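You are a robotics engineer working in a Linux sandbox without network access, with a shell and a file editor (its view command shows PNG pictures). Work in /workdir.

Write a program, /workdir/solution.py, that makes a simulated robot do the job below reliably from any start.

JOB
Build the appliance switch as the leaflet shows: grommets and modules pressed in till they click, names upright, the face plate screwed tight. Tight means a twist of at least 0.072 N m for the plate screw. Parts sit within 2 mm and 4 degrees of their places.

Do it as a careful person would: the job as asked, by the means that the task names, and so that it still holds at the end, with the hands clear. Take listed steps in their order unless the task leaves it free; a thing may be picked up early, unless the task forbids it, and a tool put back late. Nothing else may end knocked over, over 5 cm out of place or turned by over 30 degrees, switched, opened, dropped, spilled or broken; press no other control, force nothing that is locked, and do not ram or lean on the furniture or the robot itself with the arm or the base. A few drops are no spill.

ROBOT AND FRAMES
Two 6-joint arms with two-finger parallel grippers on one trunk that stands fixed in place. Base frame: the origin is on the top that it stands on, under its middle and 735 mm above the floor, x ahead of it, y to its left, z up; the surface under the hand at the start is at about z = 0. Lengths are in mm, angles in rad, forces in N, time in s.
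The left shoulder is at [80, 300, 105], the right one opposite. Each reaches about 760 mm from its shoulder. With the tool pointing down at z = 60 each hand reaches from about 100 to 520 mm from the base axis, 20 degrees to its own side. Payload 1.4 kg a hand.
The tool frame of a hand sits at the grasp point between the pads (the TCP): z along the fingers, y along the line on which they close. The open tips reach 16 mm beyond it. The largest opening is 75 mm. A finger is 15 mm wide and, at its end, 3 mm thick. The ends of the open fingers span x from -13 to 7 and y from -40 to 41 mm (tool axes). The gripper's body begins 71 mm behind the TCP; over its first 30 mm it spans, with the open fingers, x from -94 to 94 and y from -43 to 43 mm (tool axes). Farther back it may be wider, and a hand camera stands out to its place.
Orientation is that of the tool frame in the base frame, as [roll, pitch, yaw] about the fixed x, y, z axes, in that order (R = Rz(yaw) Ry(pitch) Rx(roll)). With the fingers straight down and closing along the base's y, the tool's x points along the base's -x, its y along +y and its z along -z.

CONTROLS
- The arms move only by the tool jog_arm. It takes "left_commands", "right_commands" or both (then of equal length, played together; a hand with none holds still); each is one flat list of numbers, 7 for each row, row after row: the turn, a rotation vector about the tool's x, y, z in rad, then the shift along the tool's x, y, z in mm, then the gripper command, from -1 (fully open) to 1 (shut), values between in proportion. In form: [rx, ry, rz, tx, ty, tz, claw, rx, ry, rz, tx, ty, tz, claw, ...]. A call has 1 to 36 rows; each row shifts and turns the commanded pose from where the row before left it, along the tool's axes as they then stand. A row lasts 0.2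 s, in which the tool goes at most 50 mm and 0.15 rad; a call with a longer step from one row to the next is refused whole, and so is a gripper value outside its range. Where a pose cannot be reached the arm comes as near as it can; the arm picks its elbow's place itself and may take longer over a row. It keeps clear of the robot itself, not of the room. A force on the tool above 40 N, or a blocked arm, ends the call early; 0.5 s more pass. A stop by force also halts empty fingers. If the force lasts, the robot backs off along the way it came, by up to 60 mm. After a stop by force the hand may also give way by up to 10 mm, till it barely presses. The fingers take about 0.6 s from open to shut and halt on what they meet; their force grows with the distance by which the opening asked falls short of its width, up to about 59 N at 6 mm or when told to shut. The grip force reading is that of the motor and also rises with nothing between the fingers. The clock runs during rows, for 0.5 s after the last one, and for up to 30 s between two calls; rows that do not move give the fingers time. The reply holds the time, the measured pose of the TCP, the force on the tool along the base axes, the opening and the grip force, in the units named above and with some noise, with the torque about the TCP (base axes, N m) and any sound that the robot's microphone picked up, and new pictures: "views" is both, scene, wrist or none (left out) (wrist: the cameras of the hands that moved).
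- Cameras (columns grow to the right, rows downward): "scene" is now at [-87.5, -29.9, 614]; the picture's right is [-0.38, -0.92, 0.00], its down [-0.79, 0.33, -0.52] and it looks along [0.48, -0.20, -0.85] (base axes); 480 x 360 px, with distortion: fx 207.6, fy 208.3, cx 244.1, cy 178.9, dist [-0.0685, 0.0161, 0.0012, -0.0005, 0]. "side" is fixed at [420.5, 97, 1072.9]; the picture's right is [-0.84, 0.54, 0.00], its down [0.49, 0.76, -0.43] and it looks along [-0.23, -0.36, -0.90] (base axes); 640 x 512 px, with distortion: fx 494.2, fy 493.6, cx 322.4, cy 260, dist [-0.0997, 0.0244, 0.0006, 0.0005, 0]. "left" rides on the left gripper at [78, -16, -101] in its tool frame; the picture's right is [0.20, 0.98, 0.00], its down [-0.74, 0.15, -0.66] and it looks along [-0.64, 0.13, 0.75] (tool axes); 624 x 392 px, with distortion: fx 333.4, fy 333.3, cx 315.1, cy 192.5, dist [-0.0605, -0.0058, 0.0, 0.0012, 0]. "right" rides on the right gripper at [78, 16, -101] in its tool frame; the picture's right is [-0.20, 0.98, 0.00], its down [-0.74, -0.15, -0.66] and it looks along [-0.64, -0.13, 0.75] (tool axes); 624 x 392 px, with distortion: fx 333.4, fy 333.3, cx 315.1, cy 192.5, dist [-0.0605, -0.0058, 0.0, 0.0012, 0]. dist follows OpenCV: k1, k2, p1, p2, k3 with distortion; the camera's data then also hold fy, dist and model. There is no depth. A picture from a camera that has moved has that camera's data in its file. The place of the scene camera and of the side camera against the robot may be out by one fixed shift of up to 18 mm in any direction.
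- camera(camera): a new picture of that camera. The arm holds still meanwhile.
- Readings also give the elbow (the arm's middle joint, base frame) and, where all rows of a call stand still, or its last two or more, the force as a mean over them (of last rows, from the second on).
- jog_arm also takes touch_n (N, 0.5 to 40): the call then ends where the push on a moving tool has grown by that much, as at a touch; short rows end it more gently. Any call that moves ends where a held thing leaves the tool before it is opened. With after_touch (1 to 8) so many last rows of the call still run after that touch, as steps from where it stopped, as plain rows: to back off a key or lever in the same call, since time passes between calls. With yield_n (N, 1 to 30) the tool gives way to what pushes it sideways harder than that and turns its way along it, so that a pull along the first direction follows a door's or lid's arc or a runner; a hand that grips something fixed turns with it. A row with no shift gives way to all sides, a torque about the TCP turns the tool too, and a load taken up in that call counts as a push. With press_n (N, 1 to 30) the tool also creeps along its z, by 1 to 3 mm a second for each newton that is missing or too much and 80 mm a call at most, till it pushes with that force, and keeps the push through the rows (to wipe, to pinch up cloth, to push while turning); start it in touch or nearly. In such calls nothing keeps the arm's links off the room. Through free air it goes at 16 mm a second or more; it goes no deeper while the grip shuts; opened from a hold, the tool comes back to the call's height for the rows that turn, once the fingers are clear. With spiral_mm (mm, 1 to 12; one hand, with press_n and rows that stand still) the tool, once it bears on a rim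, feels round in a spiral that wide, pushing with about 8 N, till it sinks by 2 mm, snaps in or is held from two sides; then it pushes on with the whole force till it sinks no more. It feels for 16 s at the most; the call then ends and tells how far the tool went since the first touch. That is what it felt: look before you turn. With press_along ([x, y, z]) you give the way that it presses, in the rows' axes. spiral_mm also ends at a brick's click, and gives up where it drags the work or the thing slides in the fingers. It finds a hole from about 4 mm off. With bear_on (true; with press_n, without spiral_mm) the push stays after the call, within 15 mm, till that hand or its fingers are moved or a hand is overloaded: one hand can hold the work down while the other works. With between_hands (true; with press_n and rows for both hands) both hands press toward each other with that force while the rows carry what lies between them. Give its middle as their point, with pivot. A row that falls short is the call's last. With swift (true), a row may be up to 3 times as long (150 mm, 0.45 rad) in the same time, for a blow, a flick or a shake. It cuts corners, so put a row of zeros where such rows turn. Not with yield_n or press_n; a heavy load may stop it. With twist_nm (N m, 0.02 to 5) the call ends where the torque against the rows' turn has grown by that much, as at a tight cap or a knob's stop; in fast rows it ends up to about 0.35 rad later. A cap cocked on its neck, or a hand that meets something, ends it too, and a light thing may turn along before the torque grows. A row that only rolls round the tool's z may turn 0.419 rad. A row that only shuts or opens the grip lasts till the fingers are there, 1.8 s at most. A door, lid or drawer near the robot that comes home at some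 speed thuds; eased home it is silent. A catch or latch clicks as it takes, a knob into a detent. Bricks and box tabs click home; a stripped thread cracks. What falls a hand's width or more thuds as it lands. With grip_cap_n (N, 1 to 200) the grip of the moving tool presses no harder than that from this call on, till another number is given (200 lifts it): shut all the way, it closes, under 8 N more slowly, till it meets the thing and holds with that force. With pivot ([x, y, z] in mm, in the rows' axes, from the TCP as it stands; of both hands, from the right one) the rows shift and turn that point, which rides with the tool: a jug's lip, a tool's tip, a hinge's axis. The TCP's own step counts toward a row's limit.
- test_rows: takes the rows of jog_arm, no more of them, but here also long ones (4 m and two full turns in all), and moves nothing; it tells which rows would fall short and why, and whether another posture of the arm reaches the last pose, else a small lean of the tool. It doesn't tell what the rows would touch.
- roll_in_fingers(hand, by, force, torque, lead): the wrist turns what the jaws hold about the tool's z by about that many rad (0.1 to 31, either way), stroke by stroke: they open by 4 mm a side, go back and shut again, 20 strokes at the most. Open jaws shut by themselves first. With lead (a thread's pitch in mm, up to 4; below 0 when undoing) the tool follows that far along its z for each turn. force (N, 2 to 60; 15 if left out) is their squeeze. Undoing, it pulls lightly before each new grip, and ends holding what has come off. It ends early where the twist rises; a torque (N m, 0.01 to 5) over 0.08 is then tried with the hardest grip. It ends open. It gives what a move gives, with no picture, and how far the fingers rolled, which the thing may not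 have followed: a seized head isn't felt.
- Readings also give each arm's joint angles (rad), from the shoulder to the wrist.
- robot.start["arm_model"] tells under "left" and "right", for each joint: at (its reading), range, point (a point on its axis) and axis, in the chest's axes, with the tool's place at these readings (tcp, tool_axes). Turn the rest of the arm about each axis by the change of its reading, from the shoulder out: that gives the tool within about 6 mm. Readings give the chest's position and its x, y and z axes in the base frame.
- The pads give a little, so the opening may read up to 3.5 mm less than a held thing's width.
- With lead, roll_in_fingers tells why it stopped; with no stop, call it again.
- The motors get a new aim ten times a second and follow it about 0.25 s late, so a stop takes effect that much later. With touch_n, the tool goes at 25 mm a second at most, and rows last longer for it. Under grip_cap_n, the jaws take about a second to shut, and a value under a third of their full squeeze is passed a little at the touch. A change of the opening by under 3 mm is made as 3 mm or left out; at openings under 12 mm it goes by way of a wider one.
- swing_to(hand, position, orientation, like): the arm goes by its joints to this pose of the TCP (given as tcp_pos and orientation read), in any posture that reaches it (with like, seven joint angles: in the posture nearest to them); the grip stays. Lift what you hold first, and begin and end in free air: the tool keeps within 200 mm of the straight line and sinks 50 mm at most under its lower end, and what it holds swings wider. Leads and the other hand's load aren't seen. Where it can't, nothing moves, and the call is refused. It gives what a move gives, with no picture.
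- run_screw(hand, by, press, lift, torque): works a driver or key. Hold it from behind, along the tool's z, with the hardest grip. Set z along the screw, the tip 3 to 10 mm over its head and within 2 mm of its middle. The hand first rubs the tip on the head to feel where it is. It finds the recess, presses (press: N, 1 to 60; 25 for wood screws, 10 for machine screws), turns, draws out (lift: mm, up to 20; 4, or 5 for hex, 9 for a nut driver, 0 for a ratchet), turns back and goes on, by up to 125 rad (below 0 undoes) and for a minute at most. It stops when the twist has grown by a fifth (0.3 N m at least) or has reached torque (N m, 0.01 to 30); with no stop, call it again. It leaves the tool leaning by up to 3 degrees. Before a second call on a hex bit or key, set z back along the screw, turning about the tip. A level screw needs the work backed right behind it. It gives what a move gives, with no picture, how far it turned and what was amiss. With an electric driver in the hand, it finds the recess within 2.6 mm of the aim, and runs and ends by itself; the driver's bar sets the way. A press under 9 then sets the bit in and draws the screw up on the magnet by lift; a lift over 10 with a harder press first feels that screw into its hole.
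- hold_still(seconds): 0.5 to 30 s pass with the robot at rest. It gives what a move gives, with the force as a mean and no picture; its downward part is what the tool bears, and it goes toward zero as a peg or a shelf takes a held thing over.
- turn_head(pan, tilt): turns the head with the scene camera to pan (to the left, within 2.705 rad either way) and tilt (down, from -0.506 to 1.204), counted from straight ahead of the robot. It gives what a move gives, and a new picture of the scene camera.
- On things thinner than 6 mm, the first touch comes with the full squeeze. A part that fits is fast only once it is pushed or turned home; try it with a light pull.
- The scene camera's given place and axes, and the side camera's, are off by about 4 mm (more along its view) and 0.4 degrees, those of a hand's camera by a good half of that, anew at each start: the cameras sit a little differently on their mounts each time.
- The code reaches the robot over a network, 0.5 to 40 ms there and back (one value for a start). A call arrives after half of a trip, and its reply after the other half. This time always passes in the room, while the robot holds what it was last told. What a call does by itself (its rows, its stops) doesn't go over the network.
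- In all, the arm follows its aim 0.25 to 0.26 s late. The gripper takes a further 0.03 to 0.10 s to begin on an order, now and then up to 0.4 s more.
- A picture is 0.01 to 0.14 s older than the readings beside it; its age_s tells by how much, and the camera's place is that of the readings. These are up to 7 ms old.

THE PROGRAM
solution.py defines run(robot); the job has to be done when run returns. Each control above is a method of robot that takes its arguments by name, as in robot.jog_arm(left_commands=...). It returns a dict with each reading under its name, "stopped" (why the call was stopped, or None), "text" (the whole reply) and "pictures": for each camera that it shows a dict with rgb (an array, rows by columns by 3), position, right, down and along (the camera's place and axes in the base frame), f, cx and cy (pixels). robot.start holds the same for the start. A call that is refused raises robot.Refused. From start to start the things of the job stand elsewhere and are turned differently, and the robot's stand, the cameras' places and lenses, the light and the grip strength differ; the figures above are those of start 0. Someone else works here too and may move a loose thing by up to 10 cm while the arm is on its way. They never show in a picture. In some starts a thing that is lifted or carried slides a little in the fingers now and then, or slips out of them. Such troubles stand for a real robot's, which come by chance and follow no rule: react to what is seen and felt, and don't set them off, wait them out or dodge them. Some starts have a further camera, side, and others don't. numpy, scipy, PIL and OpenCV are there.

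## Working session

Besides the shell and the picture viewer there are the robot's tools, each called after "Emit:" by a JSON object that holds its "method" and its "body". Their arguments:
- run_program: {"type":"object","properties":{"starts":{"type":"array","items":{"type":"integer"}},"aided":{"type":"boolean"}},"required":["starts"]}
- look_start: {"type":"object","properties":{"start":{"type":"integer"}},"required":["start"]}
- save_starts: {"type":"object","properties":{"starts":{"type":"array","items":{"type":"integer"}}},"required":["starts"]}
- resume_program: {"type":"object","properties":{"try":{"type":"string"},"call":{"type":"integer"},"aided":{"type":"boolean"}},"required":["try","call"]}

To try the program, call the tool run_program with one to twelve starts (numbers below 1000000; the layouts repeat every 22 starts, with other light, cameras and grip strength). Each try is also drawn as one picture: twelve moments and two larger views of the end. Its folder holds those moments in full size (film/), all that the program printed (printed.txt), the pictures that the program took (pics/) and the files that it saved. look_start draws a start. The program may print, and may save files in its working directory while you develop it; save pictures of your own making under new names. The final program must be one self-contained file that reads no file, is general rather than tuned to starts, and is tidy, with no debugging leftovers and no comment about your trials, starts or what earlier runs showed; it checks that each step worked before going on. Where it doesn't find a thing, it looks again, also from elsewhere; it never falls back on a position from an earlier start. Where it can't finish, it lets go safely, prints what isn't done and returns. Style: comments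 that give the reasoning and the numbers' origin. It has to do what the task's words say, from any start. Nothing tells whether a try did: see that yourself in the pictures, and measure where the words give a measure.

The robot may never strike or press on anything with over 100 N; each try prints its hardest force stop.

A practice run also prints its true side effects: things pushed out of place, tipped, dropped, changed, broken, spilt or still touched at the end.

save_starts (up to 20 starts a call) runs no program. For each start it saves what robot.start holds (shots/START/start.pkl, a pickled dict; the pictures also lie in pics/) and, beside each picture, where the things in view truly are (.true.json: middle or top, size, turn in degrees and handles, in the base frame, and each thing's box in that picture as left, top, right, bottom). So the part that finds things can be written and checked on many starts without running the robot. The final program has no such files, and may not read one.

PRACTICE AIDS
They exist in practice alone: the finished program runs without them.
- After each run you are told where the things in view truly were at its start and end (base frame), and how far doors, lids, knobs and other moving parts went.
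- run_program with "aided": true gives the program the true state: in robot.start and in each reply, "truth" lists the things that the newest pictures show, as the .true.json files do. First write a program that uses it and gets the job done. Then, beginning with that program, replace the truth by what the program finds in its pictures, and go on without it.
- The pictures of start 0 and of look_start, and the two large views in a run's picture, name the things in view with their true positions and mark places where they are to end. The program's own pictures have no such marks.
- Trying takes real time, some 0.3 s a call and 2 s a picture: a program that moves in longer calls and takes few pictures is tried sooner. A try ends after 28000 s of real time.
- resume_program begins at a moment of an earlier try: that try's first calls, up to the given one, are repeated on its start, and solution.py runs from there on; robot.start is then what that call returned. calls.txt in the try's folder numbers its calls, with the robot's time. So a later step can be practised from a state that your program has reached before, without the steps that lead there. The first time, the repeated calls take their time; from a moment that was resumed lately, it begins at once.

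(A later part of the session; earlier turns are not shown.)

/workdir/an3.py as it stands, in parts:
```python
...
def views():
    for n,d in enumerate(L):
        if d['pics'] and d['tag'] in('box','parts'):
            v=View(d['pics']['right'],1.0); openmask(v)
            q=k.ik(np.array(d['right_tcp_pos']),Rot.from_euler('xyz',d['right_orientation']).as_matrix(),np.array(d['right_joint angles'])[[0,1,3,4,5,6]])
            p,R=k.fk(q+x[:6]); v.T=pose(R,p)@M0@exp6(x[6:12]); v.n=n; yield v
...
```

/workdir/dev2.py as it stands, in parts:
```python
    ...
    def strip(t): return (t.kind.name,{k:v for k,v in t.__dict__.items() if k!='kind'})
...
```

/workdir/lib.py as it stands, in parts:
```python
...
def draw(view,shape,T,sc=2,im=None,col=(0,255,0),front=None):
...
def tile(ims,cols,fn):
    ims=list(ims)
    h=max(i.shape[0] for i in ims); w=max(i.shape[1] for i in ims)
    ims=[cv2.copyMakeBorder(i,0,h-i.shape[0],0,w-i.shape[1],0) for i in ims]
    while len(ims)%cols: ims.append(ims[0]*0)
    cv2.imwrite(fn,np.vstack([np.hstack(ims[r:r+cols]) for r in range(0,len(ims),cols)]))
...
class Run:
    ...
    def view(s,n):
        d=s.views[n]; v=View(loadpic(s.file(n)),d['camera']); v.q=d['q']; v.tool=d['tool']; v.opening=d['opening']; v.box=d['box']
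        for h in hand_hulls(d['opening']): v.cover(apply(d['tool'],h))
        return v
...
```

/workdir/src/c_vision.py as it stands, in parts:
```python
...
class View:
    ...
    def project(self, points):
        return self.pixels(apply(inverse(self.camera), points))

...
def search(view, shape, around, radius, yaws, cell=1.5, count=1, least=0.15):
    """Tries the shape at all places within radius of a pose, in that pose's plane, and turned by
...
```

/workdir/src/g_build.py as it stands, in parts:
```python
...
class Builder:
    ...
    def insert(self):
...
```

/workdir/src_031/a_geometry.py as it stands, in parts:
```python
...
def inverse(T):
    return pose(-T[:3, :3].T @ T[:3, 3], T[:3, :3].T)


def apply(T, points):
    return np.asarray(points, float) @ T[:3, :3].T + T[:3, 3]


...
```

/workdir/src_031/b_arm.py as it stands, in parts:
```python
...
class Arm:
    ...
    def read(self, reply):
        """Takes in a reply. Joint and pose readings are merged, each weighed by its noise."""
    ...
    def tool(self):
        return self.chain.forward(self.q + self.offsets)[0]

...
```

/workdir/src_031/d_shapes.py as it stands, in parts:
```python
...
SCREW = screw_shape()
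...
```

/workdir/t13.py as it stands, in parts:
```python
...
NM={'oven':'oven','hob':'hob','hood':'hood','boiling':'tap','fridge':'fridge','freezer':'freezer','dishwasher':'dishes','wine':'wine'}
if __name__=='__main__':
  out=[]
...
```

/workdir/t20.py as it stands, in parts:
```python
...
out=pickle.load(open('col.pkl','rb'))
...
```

```bash
cd /workdir; for s in 73 77 72; do echo "=== $s"; grep -n -B7 -A3 "passed its limit" runs/034_start$s/notes.txt | sed 's/^[0-9]*[-:]//' | cut -c1-150; done; cat t46.py; cat t49.py
```

```text
=== 73
[1071 v280 1809s]   send stroke 7.80 55.10 lag 8 [ 362.1 -234.4   84.9]
[1080 v280 1838s]   send stroke 7.80 55.50 lag 11 [ 362.1 -235.5   85. ]
[1088 v280 1866s]   send stroke 7.80 55.20 lag 12 [ 362.3 -235.4   84.7]
[1096 v280 1891s]   send stroke 7.80 55.40 lag 13 [ 362.1 -234.9   84.1]
[1106 v280 1922s]   send stroke 7.80 54.80 lag 9 [ 361.8 -234.2   84.5]
[1115 v280 1949s]   send stroke 7.80 55.20 lag 8 [ 362.  -234.5   84. ]
[1123 v280 1972s]   send stroke 7.80 54.80 lag 12 [ 362.  -234.5   83.3]
[1127 v280 1983s]   !! send stopped in row 3 (right hand): the force on the tool passed its limit at 125 N (the readings are from after the stop); the
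[1132 v281 1990s]   see_box [0.53, 0.55, 0.8, 0.39, 0.54, 0.72] [ -2.4   3.3   0.4   2.6   3.5 -22.6]
[1156 v281 2043s]   send stroke 7.80 55.20 lag 15 [ 361.3 -229.5   83. ]
[1167 v281 2072s]   send stroke 7.80 55.10 lag 11 [ 361.2 -229.    83. ]
=== 77
[607 v161 905s]   send stroke 7.80 56.80 lag 17 [ 360.  -237.3   83.9]
[616 v161 931s]   send stroke 7.80 56.90 lag 13 [ 359.7 -237.    83.9]
[622 v161 956s]   send stroke 7.80 57.20 lag 18 [ 359.2 -234.8   84.3]
[629 v161 980s]   send stroke 7.80 56.90 lag 10 [ 359.  -234.5   84.3]
[638 v161 1008s]   send stroke 7.80 56.90 lag 4 [ 358.9 -234.    83.1]
[644 v161 1029s]   send stroke 7.80 56.70 lag 8 [ 359.8 -235.9   82.8]
[650 v161 1053s]   send stroke 7.80 56.90 lag 15 [ 359.5 -235.7   83.1]
[653 v161 1062s]   !! send stopped in row 33 (right hand): the force on the tool passed its limit at 72 N (the readings are from after the stop); the 
[658 v162 1070s]   see_box [0.61, 0.78, 0.69, 0.57, 0.46, 0.77] [-0.2  2.1 -0.4  6.4 -9.4  1.1]
[671 v162 1102s]   send stroke 7.80 57.00 lag 12 [ 358.8 -233.1   83.4]
[682 v162 1133s]   send stroke 7.80 56.30 lag 12 [ 357.7 -231.3   83.9]
=== 72
[1083 v237 2059s]   send stroke 7.80 49.90 lag 14 [ 352.  -355.7   84.8]
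[1092 v237 2089s]   send stroke 7.70 50.50 lag 12 [ 352.2 -355.4   84.6]
[1103 v237 2118s]   send stroke 7.70 50.10 lag 5 [ 352.2 -355.5   83.6]
[1111 v237 2144s]   send stroke 7.80 49.40 lag 7 [ 352.1 -355.2   83.9]
[1117 v237 2168s]   send stroke 7.70 49.80 lag 16 [ 352.  -356.7   83.5]
[1127 v237 2192s]   send stroke 7.80 50.30 lag 12 [ 352.3 -355.8   83.9]
[1135 v237 2218s]   send stroke 7.30 49.90 lag 5 [ 352.1 -355.6   85. ]
[1138 v237 2227s]   !! send stopped in row 27 (right hand): the force on the tool passed its limit at 40 N (the readings are from after the stop); the
[1143 v238 2232s]   see_box [0.55, 0.51, 0.83, 0.46, 0.43, 0.92] [ -2.6  -6.8   0.5   0.8   1.1 -11.6]
[1154 v238 2264s]   send stroke 7.80 49.50 lag 7 [ 351.8 -358.2   83.8]
[1160 v238 2288s]   send stroke 7.30 50.40 lag 11 [ 351.5 -358.3   84.4]
import pickle,glob,sys,numpy as np
np.set_printoptions(suppress=True,precision=1,linewidth=200)
d=sys.argv[1]; a,b=int(sys.argv[2]),int(sys.argv[3])
P=pickle.load(open(d+'/log.pkl','rb')); L=P['log']
for i,(n,k,r) in enumerate(L):
    if not a<=i+1<=b: continue
    t=r.get('truth') or []
    t=t['things'] if isinstance(t,dict) else t
    sc=[(np.array(x['centre']),x.get('tilt'),x.get('yaw'),x.get('foot_top_z')) for x in t if x['name']=='plate screw']
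    pl=[np.array(x['centre']) for x in t if x['name']=='face plate']
    print(i+1,n[:5],*[f'{x}' for x in k if x=='twist_nm'],np.array(r.get('right_tcp_pos',[])),r.get('right_opening'),np.array(r.get('right_ft_force',[])),'|',*[f'{c} {y} {z}' for c,tl,y,z in sc if abs(c[1]-float(sys.argv[4]))<30],*pl)
import pickle,glob,sys,re,numpy as np
def tr(r):
    t=r.get('truth') or []
    return t['things'] if isinstance(t,dict) else t
# per stroke: tcp offset from truth screw, z, opening, screw yaw change, roll change
d=sys.argv[1]; a,b=int(sys.argv[2]),int(sys.argv[3]); y=float(sys.argv[4])
P=pickle.load(open(d+'/log.pkl','rb')); L=P['log']
def sc(i): return next((x for x in tr(L[i][2]) if x['name']=='plate screw' and abs(x['centre'][1]-y)<20 and x['centre'][0]<400),None)
for i in range(a,min(b,len(L))):
    n,k,r=L[i]
    if 'twist_nm' in k:
        p=L[i-1][2]; s0,s1=sc(i-1),sc(i)
        print(i+1,p['right_tcp_pos'],r['right_tcp_pos'],'open',p['right_opening'],r['right_opening'],'roll %.0f'%np.degrees(r['right_joint angles'][6]-p['right_joint angles'][6]),'screw',s1['centre'],s1['tilt'],'dyaw %.0f'%((s0['yaw']-s1['yaw']+100)%360-100),'STOP' if r['stopped'] else '')
```

```bash
cd /workdir; python3 t46.py runs/034_start73 1120 1129 -234; python3 t46.py runs/034_start77 647 655 -234;  python3 t46.py runs/034_start72 1133 1139 -355; python3 - <<'E'
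import pickle,numpy as np
np.set_printoptions(suppress=True,precision=3,linewidth=200)
for s,c in ((73,1127),(77,653),(72,1138)):
    P=pickle.load(open(f'/workdir/runs/034_start{s}/log.pkl','rb'))
    for m in P['moves']:
        if c-3<=m[0]<=c+1: print(s,m[0],'rows',m[6],'q0',m[1],'q1',m[4],'aim0-q0',m[2]-m[1])
    print({k:v for k,v in P['log'][c-1][2].items() if k not in('truth',) and not k.startswith('left') and 'chest' not in k})
E
```

```text
1120 jog_a [ 355.2 -234.8   85.6] 21.6 [-5.5 -0.3 -1.7] | [ 355. -234.   65.] 65.0 [55.0, 75.0] [ 354. -295.   64.]
1121 jog_a [ 355.2 -234.6   85.5] 21.6 [-2.  -0.6 -0.8] | [ 355. -234.   65.] 65.0 [55.0, 75.0] [ 354. -295.   64.]
1122 jog_a [ 355.7 -234.    84.8] 7.8 [-3.7 -1.8  0.5] | [ 355. -234.   65.] 65.0 [55.0, 75.0] [ 354. -295.   64.]
1123 jog_a twist_nm [ 356.  -236.9   83.5] 7.8 [2.9 0.3 2.2] | [ 355. -234.   64.] -92.0 [54.0, 74.0] [ 354. -295.   64.]
1124 jog_a [ 355.8 -236.4   83.5] 21.6 [-1.  -0.2 -1.4] | [ 355. -234.   64.] -92.0 [54.0, 74.0] [ 354. -295.   64.]
1125 swing [ 355.9 -236.7   83.4] 21.6 [ 1.  -0.2  0.2] | [ 355. -234.   64.] -92.0 [54.0, 74.0] [ 354. -295.   64.]
1126 jog_a [ 357.3 -233.9   83.9] 21.6 [4.8 1.6 1.1] | [ 355. -234.   64.] -92.0 [54.0, 74.0] [ 355. -295.   64.]
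1127 jog_a [ 362.7 -225.4   92.8] 21.6 [-0.8  1.1  1.2] | [ 355. -230.   64.] -91.0 [54.0, 74.0] [ 354. -291.   64.]
1128 jog_a [ 358.7 -227.2  101.4] 21.6 [-2.2  0.1 -1.8] | [ 355. -230.   64.] -91.0 [54.0, 74.0] [ 354. -291.   64.]
1129 jog_a [ 355.7 -228.7  105.4] 21.6 [-4.9 -1.  -2.6] | [ 355. -230.   64.] -91.0 [54.0, 74.0] [ 354. -291.   64.]
647 jog_a [ 356.7 -231.4   82.6] 21.7 [ 0.9 -0.6  0.9] | [ 355. -233.   64.] -119.0 [54.0, 74.0] [ 355. -293.   64.]
648 jog_a [ 357.1 -231.6   83.7] 21.7 [-4.7 -1.  -0.4] | [ 355. -233.   64.] -119.0 [54.0, 74.0] [ 355. -293.   64.]
649 jog_a [ 356.4 -231.8   83.6] 7.8 [-3.4 -0.9 -0.4] | [ 355. -233.   64.] -119.0 [54.0, 74.0] [ 355. -293.   64.]
650 jog_a twist_nm [ 354.  -233.1   85.2] 7.8 [5.3 0.3 2.6] | [ 355. -233.   64.] 85.0 [54.0, 74.0] [ 355. -293.   64.]
651 jog_a [ 353.8 -232.8   85.2] 21.7 [-0.3 -0.4  0.7] | [ 355. -233.   64.] 85.0 [54.0, 74.0] [ 355. -293.   64.]
652 swing [ 353.5 -232.1   85.1] 21.7 [ 5.2 -0.9  2.2] | [ 355. -233.   64.] 85.0 [54.0, 74.0] [ 355. -293.   64.]
653 jog_a [ 362.8 -224.5   87.6] 21.7 [ 0.2 -0.1  2.4] | [ 355. -232.   64.] 85.0 [54.0, 74.0] [ 354. -292.   64.]
654 jog_a [ 356.4 -227.6   94.7] 21.7 [-2.5  0.6 -1.5] | [ 355. -232.   64.] 85.0 [54.0, 74.0] [ 354. -292.   64.]
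655 jog_a [ 350.6 -230.5  101.6] 21.7 [-3.6 -1.1 -2.7] | [ 355. -232.   64.] 85.0 [54.0, 74.0] [ 354. -292.   64.]
1133 jog_a [ 355.4 -358.5   85.4] 21.8 [-1.4 -0.1  0.4] | [ 354. -356.   63.] 172.0 [53.0, 73.0] [ 353. -295.   64.]
1134 jog_a [ 353.3 -358.2   84.3] 7.7 [-1.3  1.5 -0.5] | [ 354. -356.   63.] 172.0 [53.0, 73.0] [ 353. -295.   64.]
1135 jog_a twist_nm [ 354.1 -358.8   85.2] 7.3 [ 4.6 -0.3  3.4] | [ 354. -359.   63.] 18.0 [53.0, 73.0] [ 353. -300.   64.]
1136 jog_a [ 354.  -358.4   85.3] 22.3 [-0.3 -0.2 -0.7] | [ 354. -359.   63.] 18.0 [53.0, 73.0] [ 353. -300.   64.]
1137 swing [ 354.1 -358.3   85.2] 22.3 [-0.6  0.9  0. ] | [ 354. -359.   63.] 18.0 [53.0, 73.0] [ 353. -300.   64.]
1138 jog_a [ 353.9 -358.2   87.7] 22.3 [-1.1 -0.7  0.2] | [ 353. -360.   63.] 18.0 [53.0, 73.0] [ 353. -301.   64.]
1139 jog_a [ 354.  -358.1   97.1] 22.3 [-3.4  0.7 -2.8] | [ 353. -360.   63.] 18.0 [53.0, 73.0] [ 353. -301.   64.]
73 1124 rows 1 q0 [0.085 0.18  1.791 1.19  1.6   1.311] q1 [0.089 0.18  1.79  1.191 1.604 1.311] aim0-q0 [ 0.    -0.003  0.011 -0.003 -0.019  0.017]
73 1127 rows 42 q0 [0.087 0.18  1.791 1.19  1.604 1.311] q1 [ 0.377  0.161  1.778  1.185  1.564 -1.391] aim0-q0 [0.003 0.002 0.001 0.001 0.004 0.004]
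73 1128 rows 3 q0 [ 0.377  0.161  1.778  1.185  1.564 -1.391] q1 [ 0.377  0.161  1.744  1.241  1.564 -1.391] aim0-q0 [0. 0. 0. 0. 0. 0.]
{'stopped': 'stopped in row 3 (right hand): the force on the tool passed its limit at 125 N (the readings are from after the stop); the commanded pose is now the measured one', 'time': 1982.9, 'right_tcp_pos': [362.7, -225.4, 92.8], 'right_orientation': [-3.126, 0.01, -1.374], 'right_ft_force': [-0.8, 1.1, 1.2], 'right_torque': [0.02, -0.03, -0.01], 'right_opening': 21.6, 'right_grip_force': 0.0, 'right_joint angles': [0.377, 0.161, 0.0, 1.778, 1.185, 1.564, -1.391], 'right_elbow': [118.1, -276.9, 366.0], "right joints allow a turn about the tool's z of": [3.665, -0.524], 'head pan, tilt': [-0.454, 0.92], 'stops so far': '1, the hardest at 125 N', 'stopped in row 3 (right hand)': 'the force on the tool passed its limit at 125 N (the readings are from after the stop); the commanded pose is now the measured one'}
77 650 rows 35 q0 [ 0.349  0.195  1.772  1.196  1.543 -1.258] q1 [0.077 0.178 1.793 1.188 1.557 1.26 ] aim0-q0 [-0.001  0.007 -0.004  0.001 -0.001  0.009]
77 651 rows 1 q0 [0.077 0.178 1.793 1.188 1.557 1.26 ] q1 [0.078 0.178 1.792 1.189 1.557 1.26 ] aim0-q0 [-0.003 -0.009  0.018 -0.011 -0.004  0.016]
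77 653 rows 42 q0 [0.08  0.178 1.794 1.187 1.557 1.26 ] q1 [ 0.354  0.199  1.747  1.178  1.531 -1.194] aim0-q0 [-0.     0.002  0.002  0.002  0.     0.002]
77 654 rows 3 q0 [ 0.354  0.199  1.747  1.178  1.531 -1.194] q1 [ 0.352  0.199  1.721  1.236  1.531 -1.194] aim0-q0 [0. 0. 0. 0. 0. 0.]
{'stopped': 'stopped in row 33 (right hand): the force on the tool passed its limit at 72 N (the readings are from after the stop); the commanded pose is now the measured one', 'time': 1062.4, 'right_tcp_pos': [362.8, -224.5, 87.6], 'right_orientation': [-3.14, 0.043, -1.593], 'right_ft_force': [0.2, -0.1, 2.4], 'right_torque': [0.1, -0.04, -0.01], 'right_opening': 21.7, 'right_grip_force': 0.1, 'right_joint angles': [0.354, 0.199, 0.0, 1.747, 1.178, 1.531, -1.194], 'right_elbow': [128.2, -275.0, 364.0], "right joints allow a turn about the tool's z of": [3.491, -0.698], 'head pan, tilt': [-0.717, 0.853], 'stops so far': '1, the hardest at 72 N', 'stopped in row 33 (right hand)': 'the force on the tool passed its limit at 72 N (the readings are from after the stop); the commanded pose is now the measured one'}
72 1135 rows 35 q0 [-0.049  0.168  1.808  1.169  1.588 -1.197] q1 [-0.328  0.141  1.831  1.161  1.592  1.318] aim0-q0 [ 0.001  0.008 -0.002 -0.006 -0.003  0.004]
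72 1136 rows 1 q0 [-0.328  0.141  1.831  1.161  1.592  1.318] q1 [-0.327  0.141  1.829  1.162  1.592  1.316] aim0-q0 [-0.002 -0.005  0.016 -0.014 -0.002  0.008]
72 1138 rows 42 q0 [-0.326  0.141  1.831  1.161  1.592  1.316] q1 [-0.091  0.224  1.725  1.176  1.595 -0.674] aim0-q0 [ 0.002  0.004 -0.    -0.     0.003  0.003]
72 1139 rows 3 q0 [-0.091  0.224  1.725  1.176  1.595 -0.674] q1 [-0.091  0.224  1.688  1.218  1.593 -0.675] aim0-q0 [0. 0. 0. 0. 0. 0.]
{'stopped': 'stopped in row 27 (right hand): the force on the tool passed its limit at 40 N (the readings are from after the stop); the commanded pose is now the measured one', 'time': 2226.8, 'right_tcp_pos': [353.9, -358.2, 87.7], 'right_orientation': [-3.112, -0.002, -2.557], 'right_ft_force': [-1.1, -0.7, 0.2], 'right_torque': [0.02, -0.03, 0.11], 'right_opening': 22.3, 'right_grip_force': 0.0, 'right_joint angles': [-0.091, 0.223, 0.0, 1.724, 1.176, 1.595, -0.674], 'right_elbow': [138.0, -307.1, 362.1], "right joints allow a turn about the tool's z of": [2.793, -1.396], 'head pan, tilt': [-0.628, 1.054], 'stops so far': '1, the hardest at 40 N', 'stopped in row 27 (right hand)': 'the force on the tool passed its limit at 40 N (the readings are from after the stop); the commanded pose is now the measured one'}
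```

```bash
cd /workdir; cat > t61.py <<'E'
import pickle,glob,sys,re,numpy as np
np.set_printoptions(suppress=True,precision=1,linewidth=200)
def tr(r):
    t=r.get('truth') or []
    return t['things'] if isinstance(t,dict) else t
for d in sorted(glob.glob(sys.argv[1])):
    L=pickle.load(open(d+'/log.pkl','rb'))['log']; lim=int(sys.argv[2]) if len(sys.argv)>2 else 12
    txt=open(d+'/notes.txt').read().split('\n'); cur=None; out={}
    for l in txt:
        m=re.search(r'== (.*) call',l)
        if m: cur=m[1]; continue
        if cur not in('left screw','right screw'): continue
        m=re.match(r'\[(\d+) v(\d+) \d+s\]\s+(see_entry|feel_plate|line_up|enter|find_held|shut_on) (.*)',l)
        if not m: continue
        T=tr(L[int(m[1])-1][2]); y=-234 if cur[0]=='l' else -355
        s=[x for x in T if x['name']=='plate screw' and abs(x['centre'][1]-y)<20 and x['centre'][0]<400]
        p=[x for x in T if x['name']=='face plate']
        a=f"{np.array(s[0]['centre'])} t{s[0]['tilt']}" if s else ''
        if m[3]=='line_up': out.setdefault(cur,[]).append('\n   L '+re.sub(r'\s+',' ',m[4])[:75])
        elif m[3]=='see_entry': out.setdefault(cur,[]).append('| '+' '.join(m[4].strip('[] ').split()[:3])+' '+a)
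        elif m[3]=='enter': out[cur].append('RIM'+m[4].split()[-1][0])
        else: out.setdefault(cur,[]).append('\n  '+m[3]+' '+re.sub(r'\s+',' ',m[4])[:60])
    for k,v in out.items():
        s=' '.join(v).split('\n'); print(d,k,sum(x.startswith('   L') for x in s),'plate',p and p[0]['centre'],p and p[0]['yaw'],'\n'.join(s[:lim]))
E
python3 t61.py runs/034_start76 14 | cut -c1-260;  python3 t61.py 'runs/034*' 0
```

```text
runs/034_start76 left screw 48 plate [355.0, -295.0, 64.0] -90.0 
  shut_on 7.80 60.00 held [ 3.8 -0. 28.9] off 0.60 
  find_held 1.00 n140 [ -2.1 -8.8 1.5 -321. 76.1 -11.1] 7.80 | 3.2 -9.1 -2.8 [ 353. -241.   78.] t22 
  feel_plate [ 1.07 -0.41 -2.76] 
   L [ 1.4 -0.1 8.2 -4.9 -41.6 0.5] shift [0. 0.] | 0.3 -0.5 0.4 [ 351. -233.   78.] t18 | 0.3 -0.5 0.4 [ 351. -233.   78.] t18 RIM0 
   L [ 2.9 0.8 8.3 4.5 -49.2 1.1] shift [-0.13 0.04] | 1.9 1.6 0.7 [ 352. -232.   78.] t18 | 1.9 1.6 0.7 [ 352. -232.   78.] t18 RIM0 
   L [ 3.1 1.3 10.4 10.3 -52.2 1.8] shift [-0.58 0.38] | 0.9 0.6 0.7 [ 351. -233.   78.] t19 | 0.9 0.5 0.7 [ 351. -233.   78.] t19 RIM0 
   L [ 1.6 -0.3 8.1 0.1 -45.3 -0.4] shift [-0.17 -0.57] | 0.4 -0.9 0.7 [ 350. -234.   78.] t18 | 0.4 -0.9 0.8 [ 350. -234.   78.] t18 
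  find_held 0.88 n5 [ -4.2 0. 0.5 -5.6 246.5 0.9] 7.80 | -0. -10.7 -3.2 [ 350. -242.   78.] t28 
  feel_plate [ 1.41 0.2 -3.19] 
   L [ 1.8 0.9 7.4 -5. -44.1 1.8] shift [0.21 0.7 ] | 0.9 1.8 0.5 [ 352. -230.   78.] t26 | 0.9 1.7 0.4 [ 352. -230.   78.] t26 RIM0 
   L [ 0.4 -0.1 7.9 0.6 -40.8 -3.6] shift [-1.04 -0.18] | -0.7 0.1 0.4 [ 350. -231.   78.] t27 | -0.6 0.1 0.4 [ 350. -231.   78.] t27 RIM0 
   L [ 2.2 -0.9 7.8 7.8 -41.2 -0.9] shift [ 0.7 -0.56] | 0.3 0.3 0.4 [ 351. -231.   78.] t27 | 0.3 0.3 0.4 [ 351. -231.   78.] t27 RIM0 
   L [ 1.2 1. 8. -15. -46.6 -0.3] shift [-0.42 1.04] | 0.3 1. 0.8 [ 351. -230.   78.] t26 | 0.3 1.1 0.8 [ 351. -230.   78.] t26 
runs/034_start72 left screw 2 plate [355.0, -294.0, 64.0] -90.0 
runs/034_start72 right screw 12 plate [355.0, -294.0, 64.0] -90.0 
runs/034_start73 left screw 1 plate [355.0, -294.0, 64.0] -90.0 
runs/034_start73 right screw 15 plate [355.0, -294.0, 64.0] -90.0 
runs/034_start74 left screw 1 plate [357.0, -298.0, 64.0] -90.0 
runs/034_start74 right screw 4 plate [357.0, -298.0, 64.0] -90.0 
runs/034_start75 left screw 1 plate [355.0, -295.0, 64.0] -90.0 
runs/034_start75 right screw 1 plate [355.0, -295.0, 64.0] -90.0 
runs/034_start76 left screw 48 plate [355.0, -295.0, 64.0] -90.0 
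runs/034_start77 left screw 1 plate [355.0, -295.0, 64.0] -90.0 
runs/034_start77 right screw 2 plate [355.0, -295.0, 64.0] -90.0 
runs/034_start78 left screw 1 plate [355.0, -295.0, 64.0] -90.0 
runs/034_start78 right screw 1 plate [355.0, -295.0, 64.0] -90.0 
runs/034_start79 left screw 2 plate [355.0, -294.0, 64.0] -90.0 
runs/034_start79 right screw 1 plate [355.0, -294.0, 64.0] -90.0 
runs/034_start81 left screw 1 plate [355.0, -295.0, 64.0] -90.0 
runs/034_start81 right screw 1 plate [355.0, -295.0, 64.0] -90.0 
runs/034_start82 left screw 21 plate [355.0, -295.0, 64.0] -90.0 
runs/034_start82 right screw 1 plate [355.0, -295.0, 64.0] -90.0 
runs/034_start83 left screw 1 plate [355.0, -295.0, 64.0] -90.0 
runs/034_start83 right screw 1 plate [355.0, -295.0, 64.0] -90.0 
```

```bash
cd /workdir; python3 t61.py runs/034_start82 9 | cut -c1-230; python3 t61.py runs/034_start72 11 | cut -c1-230 | tail -11;  python3 t61.py runs/034_start73 11 | cut -c1-230 | tail -11; python3 t61.py runs/034_start74 9 | cut -c1-230 | tail -8
```

```text
runs/034_start82 left screw 21 plate [355.0, -295.0, 64.0] -90.0 
  shut_on 7.70 59.30 held [ 2.6 0. 28.7] off -0.07 
  find_held 0.92 n5 [ 0.6 -0.6 2.1 7.7 -58.5 0.6] 7.70 | -1.2 -8.9 1.1 [ 353. -243.   78.] t4 
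  feel_plate [-0.86 0.39 1.07] 
   L [ 1.7 0. 8.2 4.2 -45.3 1. ] shift [0. 0.] | 0.8 -0.2 -0.3 [ 354. -234.   78.] t3 | 0.9 -0.2 -0.3 [ 354. -234.   78.] t3 RIM0 
   L [ 1.8 0.1 8.2 10.3 -40.7 -2.8] shift [ 0.21 -0.09] | 1. -0.1 -0.3 [ 354. -234.   78.] t2 | 1.1 -0.1 -0.5 [ 354. -234.   78.] t2 RIM0 
   L [ 1.4 0. 8. 7. -43.3 -0.3] shift [-0.04 0.18] | 0.3 0.1 -0.3 [ 353. -234.   78.] t2 | 0.4 0.1 -0.3 [ 353. -234.   78.] t3 RIM0 
   L [ 1.9 -0. 8.1 9.4 -42.8 0.9] shift [ 0.24 -0.71] | 1. -0.3 -0.3 [ 354. -234.   78.] t2 | 1. -0.3 -0.3 [ 354. -234.   78.] t2 
  find_held 0.82 n5 [-0.1 0.5 0.2 23. 1.3 0.1] 7.70 | -1.6 -8.8 1.1 [ 352. -243.   78.] t4 
runs/034_start82 right screw 1 plate [355.0, -295.0, 64.0] -90.0 
  shut_on 7.70 58.20 held [ 2.8 -0. 29. ] off 1.49 
  find_held 0.92 n5 [ 0.1 -0.7 -0.3 -43.4 -24.8 0.2] 7.70 | -1.9 9.6 -2. [ 353. -345.   78.] t6 
  feel_plate [ 1.35 -0.55 -1.96] 
   L [ 1.9 -0.3 8.1 -3. -54.4 0.9] shift [0. 0.] | 0.8 -0.1 -2.4 [ 355. -355.   76.] t2 | -0.5 0.4 -11.3 [ 355. -355.   67.] t0
runs/034_start72 right screw 12 plate [355.0, -294.0, 64.0] -90.0 
  shut_on 7.80 49.80 held [ 3. 0. 28.1] off 1.09 
  find_held 0.85 n5 [ -0.2 -0.7 0.4 -24.6 -4.7 0.2] 7.80 | -0.5 8.4 -1.4 [ 354. -345.   78.] t5 
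  feel_plate [ 0.98 -0.4 -1.38] 
   L [ 1.6 -0.5 8.6 -7.2 -42.7 -3.7] shift [0. 0.] | 0.3 -0.4 -3.6 [ 355. -354.   74.] t3 | -0.4 -0.3 -8.1 [ 354. -354.   70.] t3 | -0.5 -0.3 -8.1 [ 355. -354.   70.] t3 RIM8 
   L [ 1.5 -0.5 8.3 -9.3 -39.5 -3.1] shift [ 0.04 -0.02] | -0.1 -0.2 -4.8 [ 355. -354.   73.] t3 | -0.5 -0.1 -8.2 [ 354. -354.   70.] t3 | -0.4 -0.2 -8.3 [ 354. -354.   70.] t3 RIM8 
   L [ 1.2 -0.4 8.2 -10.1 -47.4 0.7] shift [-0.16 0.23] | -0.4 -0.1 -3.3 [ 354. -354.   75.] t2 | -0.9 0.1 -7.9 [ 354. -354.   70.] t3 | -0.6 0. -8.1 [ 354. -354.   70.] t3 RIM8 
   L [ 2. -1.1 9.3 -12.4 -52.6 -1.7] shift [ 0.12 -0.66] | -0. -0.9 -4.6 [ 354. -355.   73.] t3 | -0.2 -0.8 -8.3 [ 354. -355.   70.] t4 | -0.3 -0.9 -8.2 [ 354. -355.   70.] t4 
  find_held 0.92 n5 [ -1.5 -0.3 0.2 -10.5 82.9 0.7] 7.80 | -0.2 9. -1.6 [ 353. -344.   78.] t9 
  feel_plate [ 1.09 -0.33 -1.63] 
   L [ 2.3 0. 7.8 -6.5 -47.3 -6.4] shift [0.58 0.57] | 1.1 0.3 -0.3 [ 355. -353.   78.] t7 | 1.1 0.3 -0.3 [ 355. -353.   78.] t7 RIM0 
runs/034_start73 right screw 15 plate [355.0, -294.0, 64.0] -90.0 
  shut_on 7.80 55.00 held [ 2.7 -0. 28.4] off 0.21 
  find_held 0.92 n5 [ -0.3 -1. 0. -42.6 1.7 0.6] 7.80 | -3.1 9.2 -1.3 [ 351. -345.   78.] t6 
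  feel_plate [ 0.94 -0.38 -1.34] 
   L [ 1.2 -0.5 8.1 -7.7 -39.3 2.6] shift [0. 0.] | 0.2 -0.3 -3.3 [ 355. -355.   75.] t3 | -0.4 -0.4 -8.3 [ 354. -355.   70.] t4 | -0.3 -0.3 -8.3 [ 354. -355.   70.] t4 RIM8 
   L [ 1.8 -0.6 7.3 -10.6 -37.8 -1.8] shift [ 0.17 -0.07] | 0.2 -0.3 -1.5 [ 354. -355.   77.] t2 | -0.4 -0. -8.3 [ 354. -355.   70.] t3 | -0.4 -0. -8.4 [ 354. -355.   70.] t3 | -0.3 0. -8.4 [ 354. -355.   70.] t3 RIM8 
   L [ 1. 0.2 7.6 -11. -40.1 3.9] shift [-0.14 0.23] | -0.2 0.5 -2.1 [ 354. -354.   76.] t2 | -0.2 0.6 -8.5 [ 354. -354.   70.] t3 | -0.5 0.6 -8.4 [ 354. -354.   70.] t3 RIM8 
   L [ 1.6 -0.7 8.3 -8.3 -44.5 -6.8] shift [ 0.25 -0.71] | 0.4 -0.6 -2.3 [ 354. -355.   76.] t2 | -0.2 -0.4 -8.6 [ 354. -355.   70.] t3 | -0.1 -0.5 -8.6 [ 354. -355.   70.] t3 
  find_held 1.00 n5 [ -1.1 -0.1 0.2 -11.7 32.3 1.2] 7.80 | -1.1 9. -1.5 [ 352. -345.   78.] t6 
  feel_plate [ 1.06 -0.4 -1.53] 
   L [ 2.1 0.2 8. -5.7 -39.4 0.7] shift [0.8 0.49] | 1.4 0.4 -0.3 [ 355. -354.   78.] t4 | 1.3 0.4 -0.2 [ 355. -354.   78.] t4 RIM0 
runs/034_start74 right screw 4 plate [357.0, -298.0, 64.0] -90.0 
  shut_on 7.80 57.60 held [ 7.3 -0. 26.6] off 0.24 
  find_held 0.93 n5 [ 0.3 0.1 0.3 -12.9 -38. -1.5] 7.80 | 0.3 11.1 -0.1 [ 355. -344.   78.] t3 
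  feel_plate [ 0.12 -0.04 -0.07] 
   L [ 1.7 -0.2 7.9 -13.8 -46. 1.4] shift [0. 0.] | -0. 0.3 -4.9 [ 355. -355.   73.] t1 | 3.3 -1.4 -4.1 [ 360. -359.   74.] t7 | -0.2 -1.2 -8.1 [ 357. -358.   70.] t7 RIM8 
   L [ 2.1 -0.3 9. -10.5 -43.4 -0.4] shift [ 0.17 -0.06] | 1.2 -0.3 -0.9 [ 356. -357.   78.] t6 | -0.1 -0.4 -6. [ 357. -358.   73.] t7 | -0.8 -0.2 -8.7 [ 356. -357.   70.] t5 | -0.8 -0.2 -8.7 [ 356. -357.   70.] t5 RIM8 
   L [ 2. -0.1 8.4 -3. -41.5 -4.6] shift [0.51 0. ] | 0.8 -0.2 -3.1 [ 356. -357.   75.] t4 | 1.3 -0.3 -8.5 [ 357. -357.   70.] t5 | 0. -0.4 -8.7 [ 357. -357.   70.] t5 RIM8 
   L [ 2. -1.3 7.8 -19.2 -38. 0.4] shift [ 0.88 -0.93] | 1.5 -2.3 -5. [ 357. -359.   74.] t5 | 1.1 -1.8 -10. [ 358. -359.   68.] t2
```

```bash
cd /workdir; cat > t62.py <<'E'
from t13 import *
import re
ims=[]
for s,title,ks in ((82,'left screw',0),(76,'left screw',0),(72,'right screw',0),(75,'left screw',0)):
    r=Run(f'runs/034_start{s}'); txt=open(r.d+'/notes.txt').read(); txt=txt[txt.index('== '+title):]
    vs=[int(re.search(r'v(\d+) \d+s\]\s+find_held',txt)[1])]+[int(x) for x in re.findall(r'v(\d+) \d+s\]\s+see_entry',txt)[:2]]
    vs.insert(2,vs[2]-1)
    for n in vs:
        v=r.view(n); part=r.views[n].get('part'); 
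        if part is None: part=v.tool@inverse(r.views[n+1]['tool'])@r.views[n+1]['part']
        c=v.project(apply(part,(0,0,6))).round().astype(int); sc=5
        im=cv2.resize((v.image[:,:,::-1]**.8*255).astype(np.uint8),None,fx=sc,fy=sc,interpolation=cv2.INTER_CUBIC)
        v.free[:]=1; im=draw(v,SCREW,part,sc,im)
        ims.append(im[(c[1]-40)*sc:(c[1]+30)*sc,(c[0]-40)*sc:(c[0]+40)*sc].copy()); cv2.putText(ims[-1],f'{s} v{n}',(5,20),0,.6,(0,0,255),2)
tile(ims,4,'v/a.png')
E
python3 t62.py
```

```text
(no output)
```

View /workdir/v/a.png

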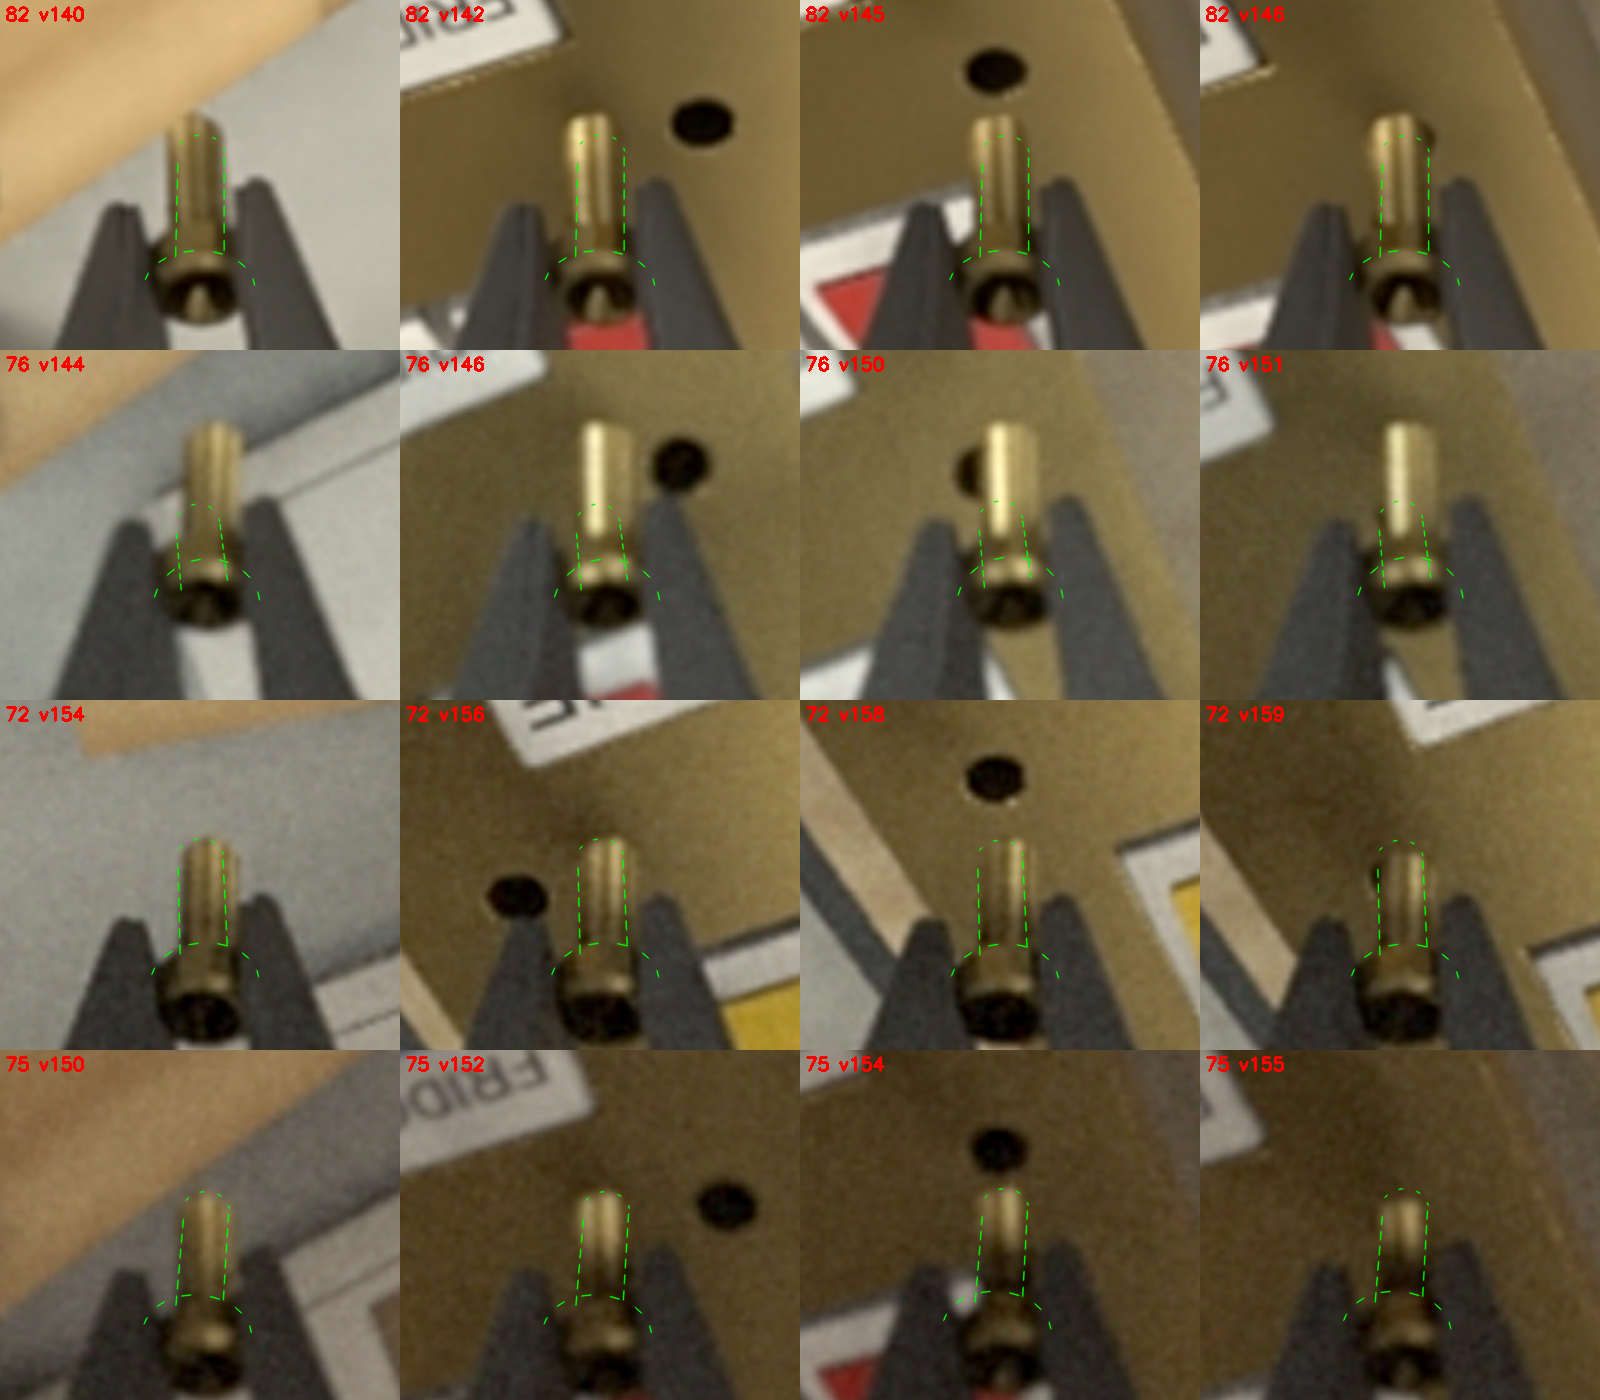

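```bash
cd /workdir; cat > t63.py <<'E'
from t13 import *
import re
ims=[];ims2=[]
for d in sorted(glob.glob('runs/034*')):
    r=Run(d); txt=open(r.d+'/notes.txt').read()
    if '== right screw' not in txt: continue
    txt=txt[txt.index('== right screw'):]
    n=int(re.search(r'v(\d+) \d+s\]\s+find_held',txt)[1])
    v=r.view(n); c=v.project(apply(v.tool,(3,0,19))).round().astype(int); sc=6
    a=v.image[c[1]-32:c[1]+24,c[0]-16:c[0]+16]; a=a/np.percentile(a,98)
    ims.append(cv2.resize((np.clip(a,0,1)[:,:,::-1]**.8*255).astype(np.uint8),None,fx=sc,fy=sc,interpolation=cv2.INTER_CUBIC))
    y=(a[...,0]+a[...,1]-2*a[...,2])/(a.sum(2)+.1)
    ims2.append(cv2.cvtColor(cv2.resize((np.clip(y*400,0,255)).astype(np.uint8),None,fx=sc,fy=sc,interpolation=cv2.INTER_CUBIC),cv2.COLOR_GRAY2BGR))
tile(ims+ims2,len(ims),'v/a.png')
E
python3 t63.py
```

```text
(no output)
```

View /workdir/v/a.png

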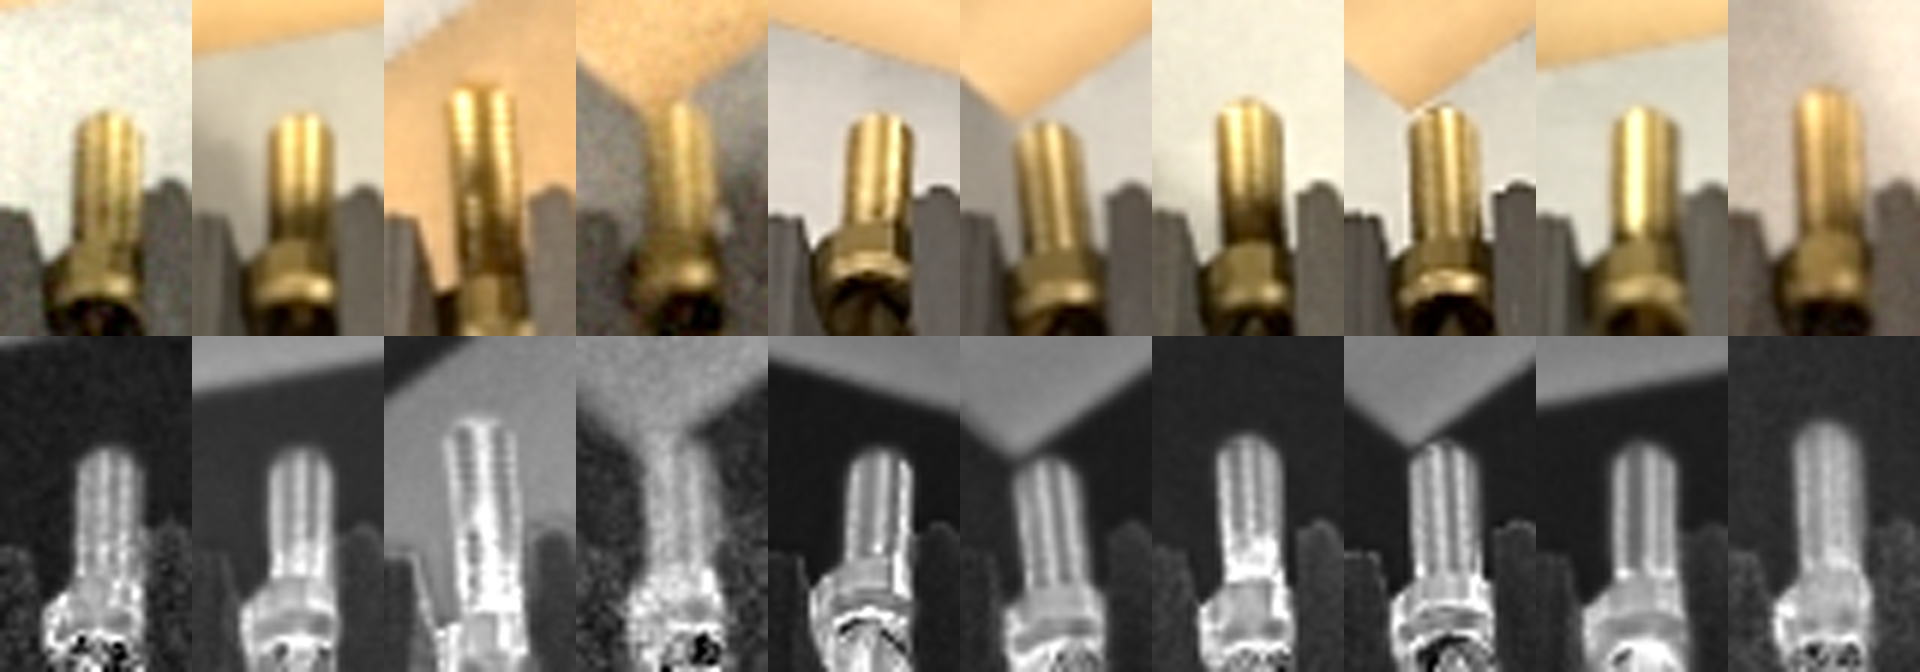

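```bash
cd /workdir; cat > t64.py <<'E'
from t13 import *
import re
def brass(v):
    a=np.log(cv2.GaussianBlur(v.image,(0,0),0.6)+0.02); return (a[...,0]+a[...,1])/2-a[...,2], a.mean(2)
if __name__=='__main__':
  ims=[];ims2=[]
  for d in sorted(glob.glob('runs/034*')):
    r=Run(d); txt=open(r.d+'/notes.txt').read()
    if '== right screw' not in txt: continue
    txt=txt[txt.index('== right screw'):]
    n=int(re.search(r'v(\d+) \d+s\]\s+find_held',txt)[1])
    v=r.view(n); c=v.project(apply(v.tool,(3,0,19))).round().astype(int); sc=6
    sl=np.s_[c[1]-24:c[1]+42,c[0]-16:c[0]+16]
    a=v.image[sl]; a=a/np.percentile(a,98)
    ims.append(cv2.resize((np.clip(a,0,1)[:,:,::-1]**.7*255).astype(np.uint8),None,fx=sc,fy=sc,interpolation=cv2.INTER_CUBIC))
    y,l=brass(v); y=y[sl]; print(d,np.percentile(y,[10,25,50,80,90]))
    ims2.append(cv2.cvtColor(cv2.resize((np.clip(y*300,0,255)).astype(np.uint8),None,fx=sc,fy=sc,interpolation=cv2.INTER_CUBIC),cv2.COLOR_GRAY2BGR))
  tile(ims+ims2,len(ims),'v/a.png')
E
python3 t64.py
```

```text
runs/034_start72 [0.11 0.12 0.16 0.46 0.68]
runs/034_start73 [0.19 0.2  0.21 0.59 0.78]
runs/034_start74 [0.22 0.43 0.56 0.71 0.86]
runs/034_start75 [0.17 0.2  0.25 0.62 0.74]
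runs/034_start77 [0.09 0.1  0.12 0.52 0.71]
runs/034_start78 [0.12 0.15 0.18 0.58 0.7 ]
runs/034_start79 [0.14 0.15 0.19 0.55 0.76]
runs/034_start81 [0.12 0.13 0.17 0.57 0.7 ]
runs/034_start82 [0.11 0.12 0.16 0.56 0.73]
runs/034_start83 [0.17 0.18 0.21 0.53 0.74]
```

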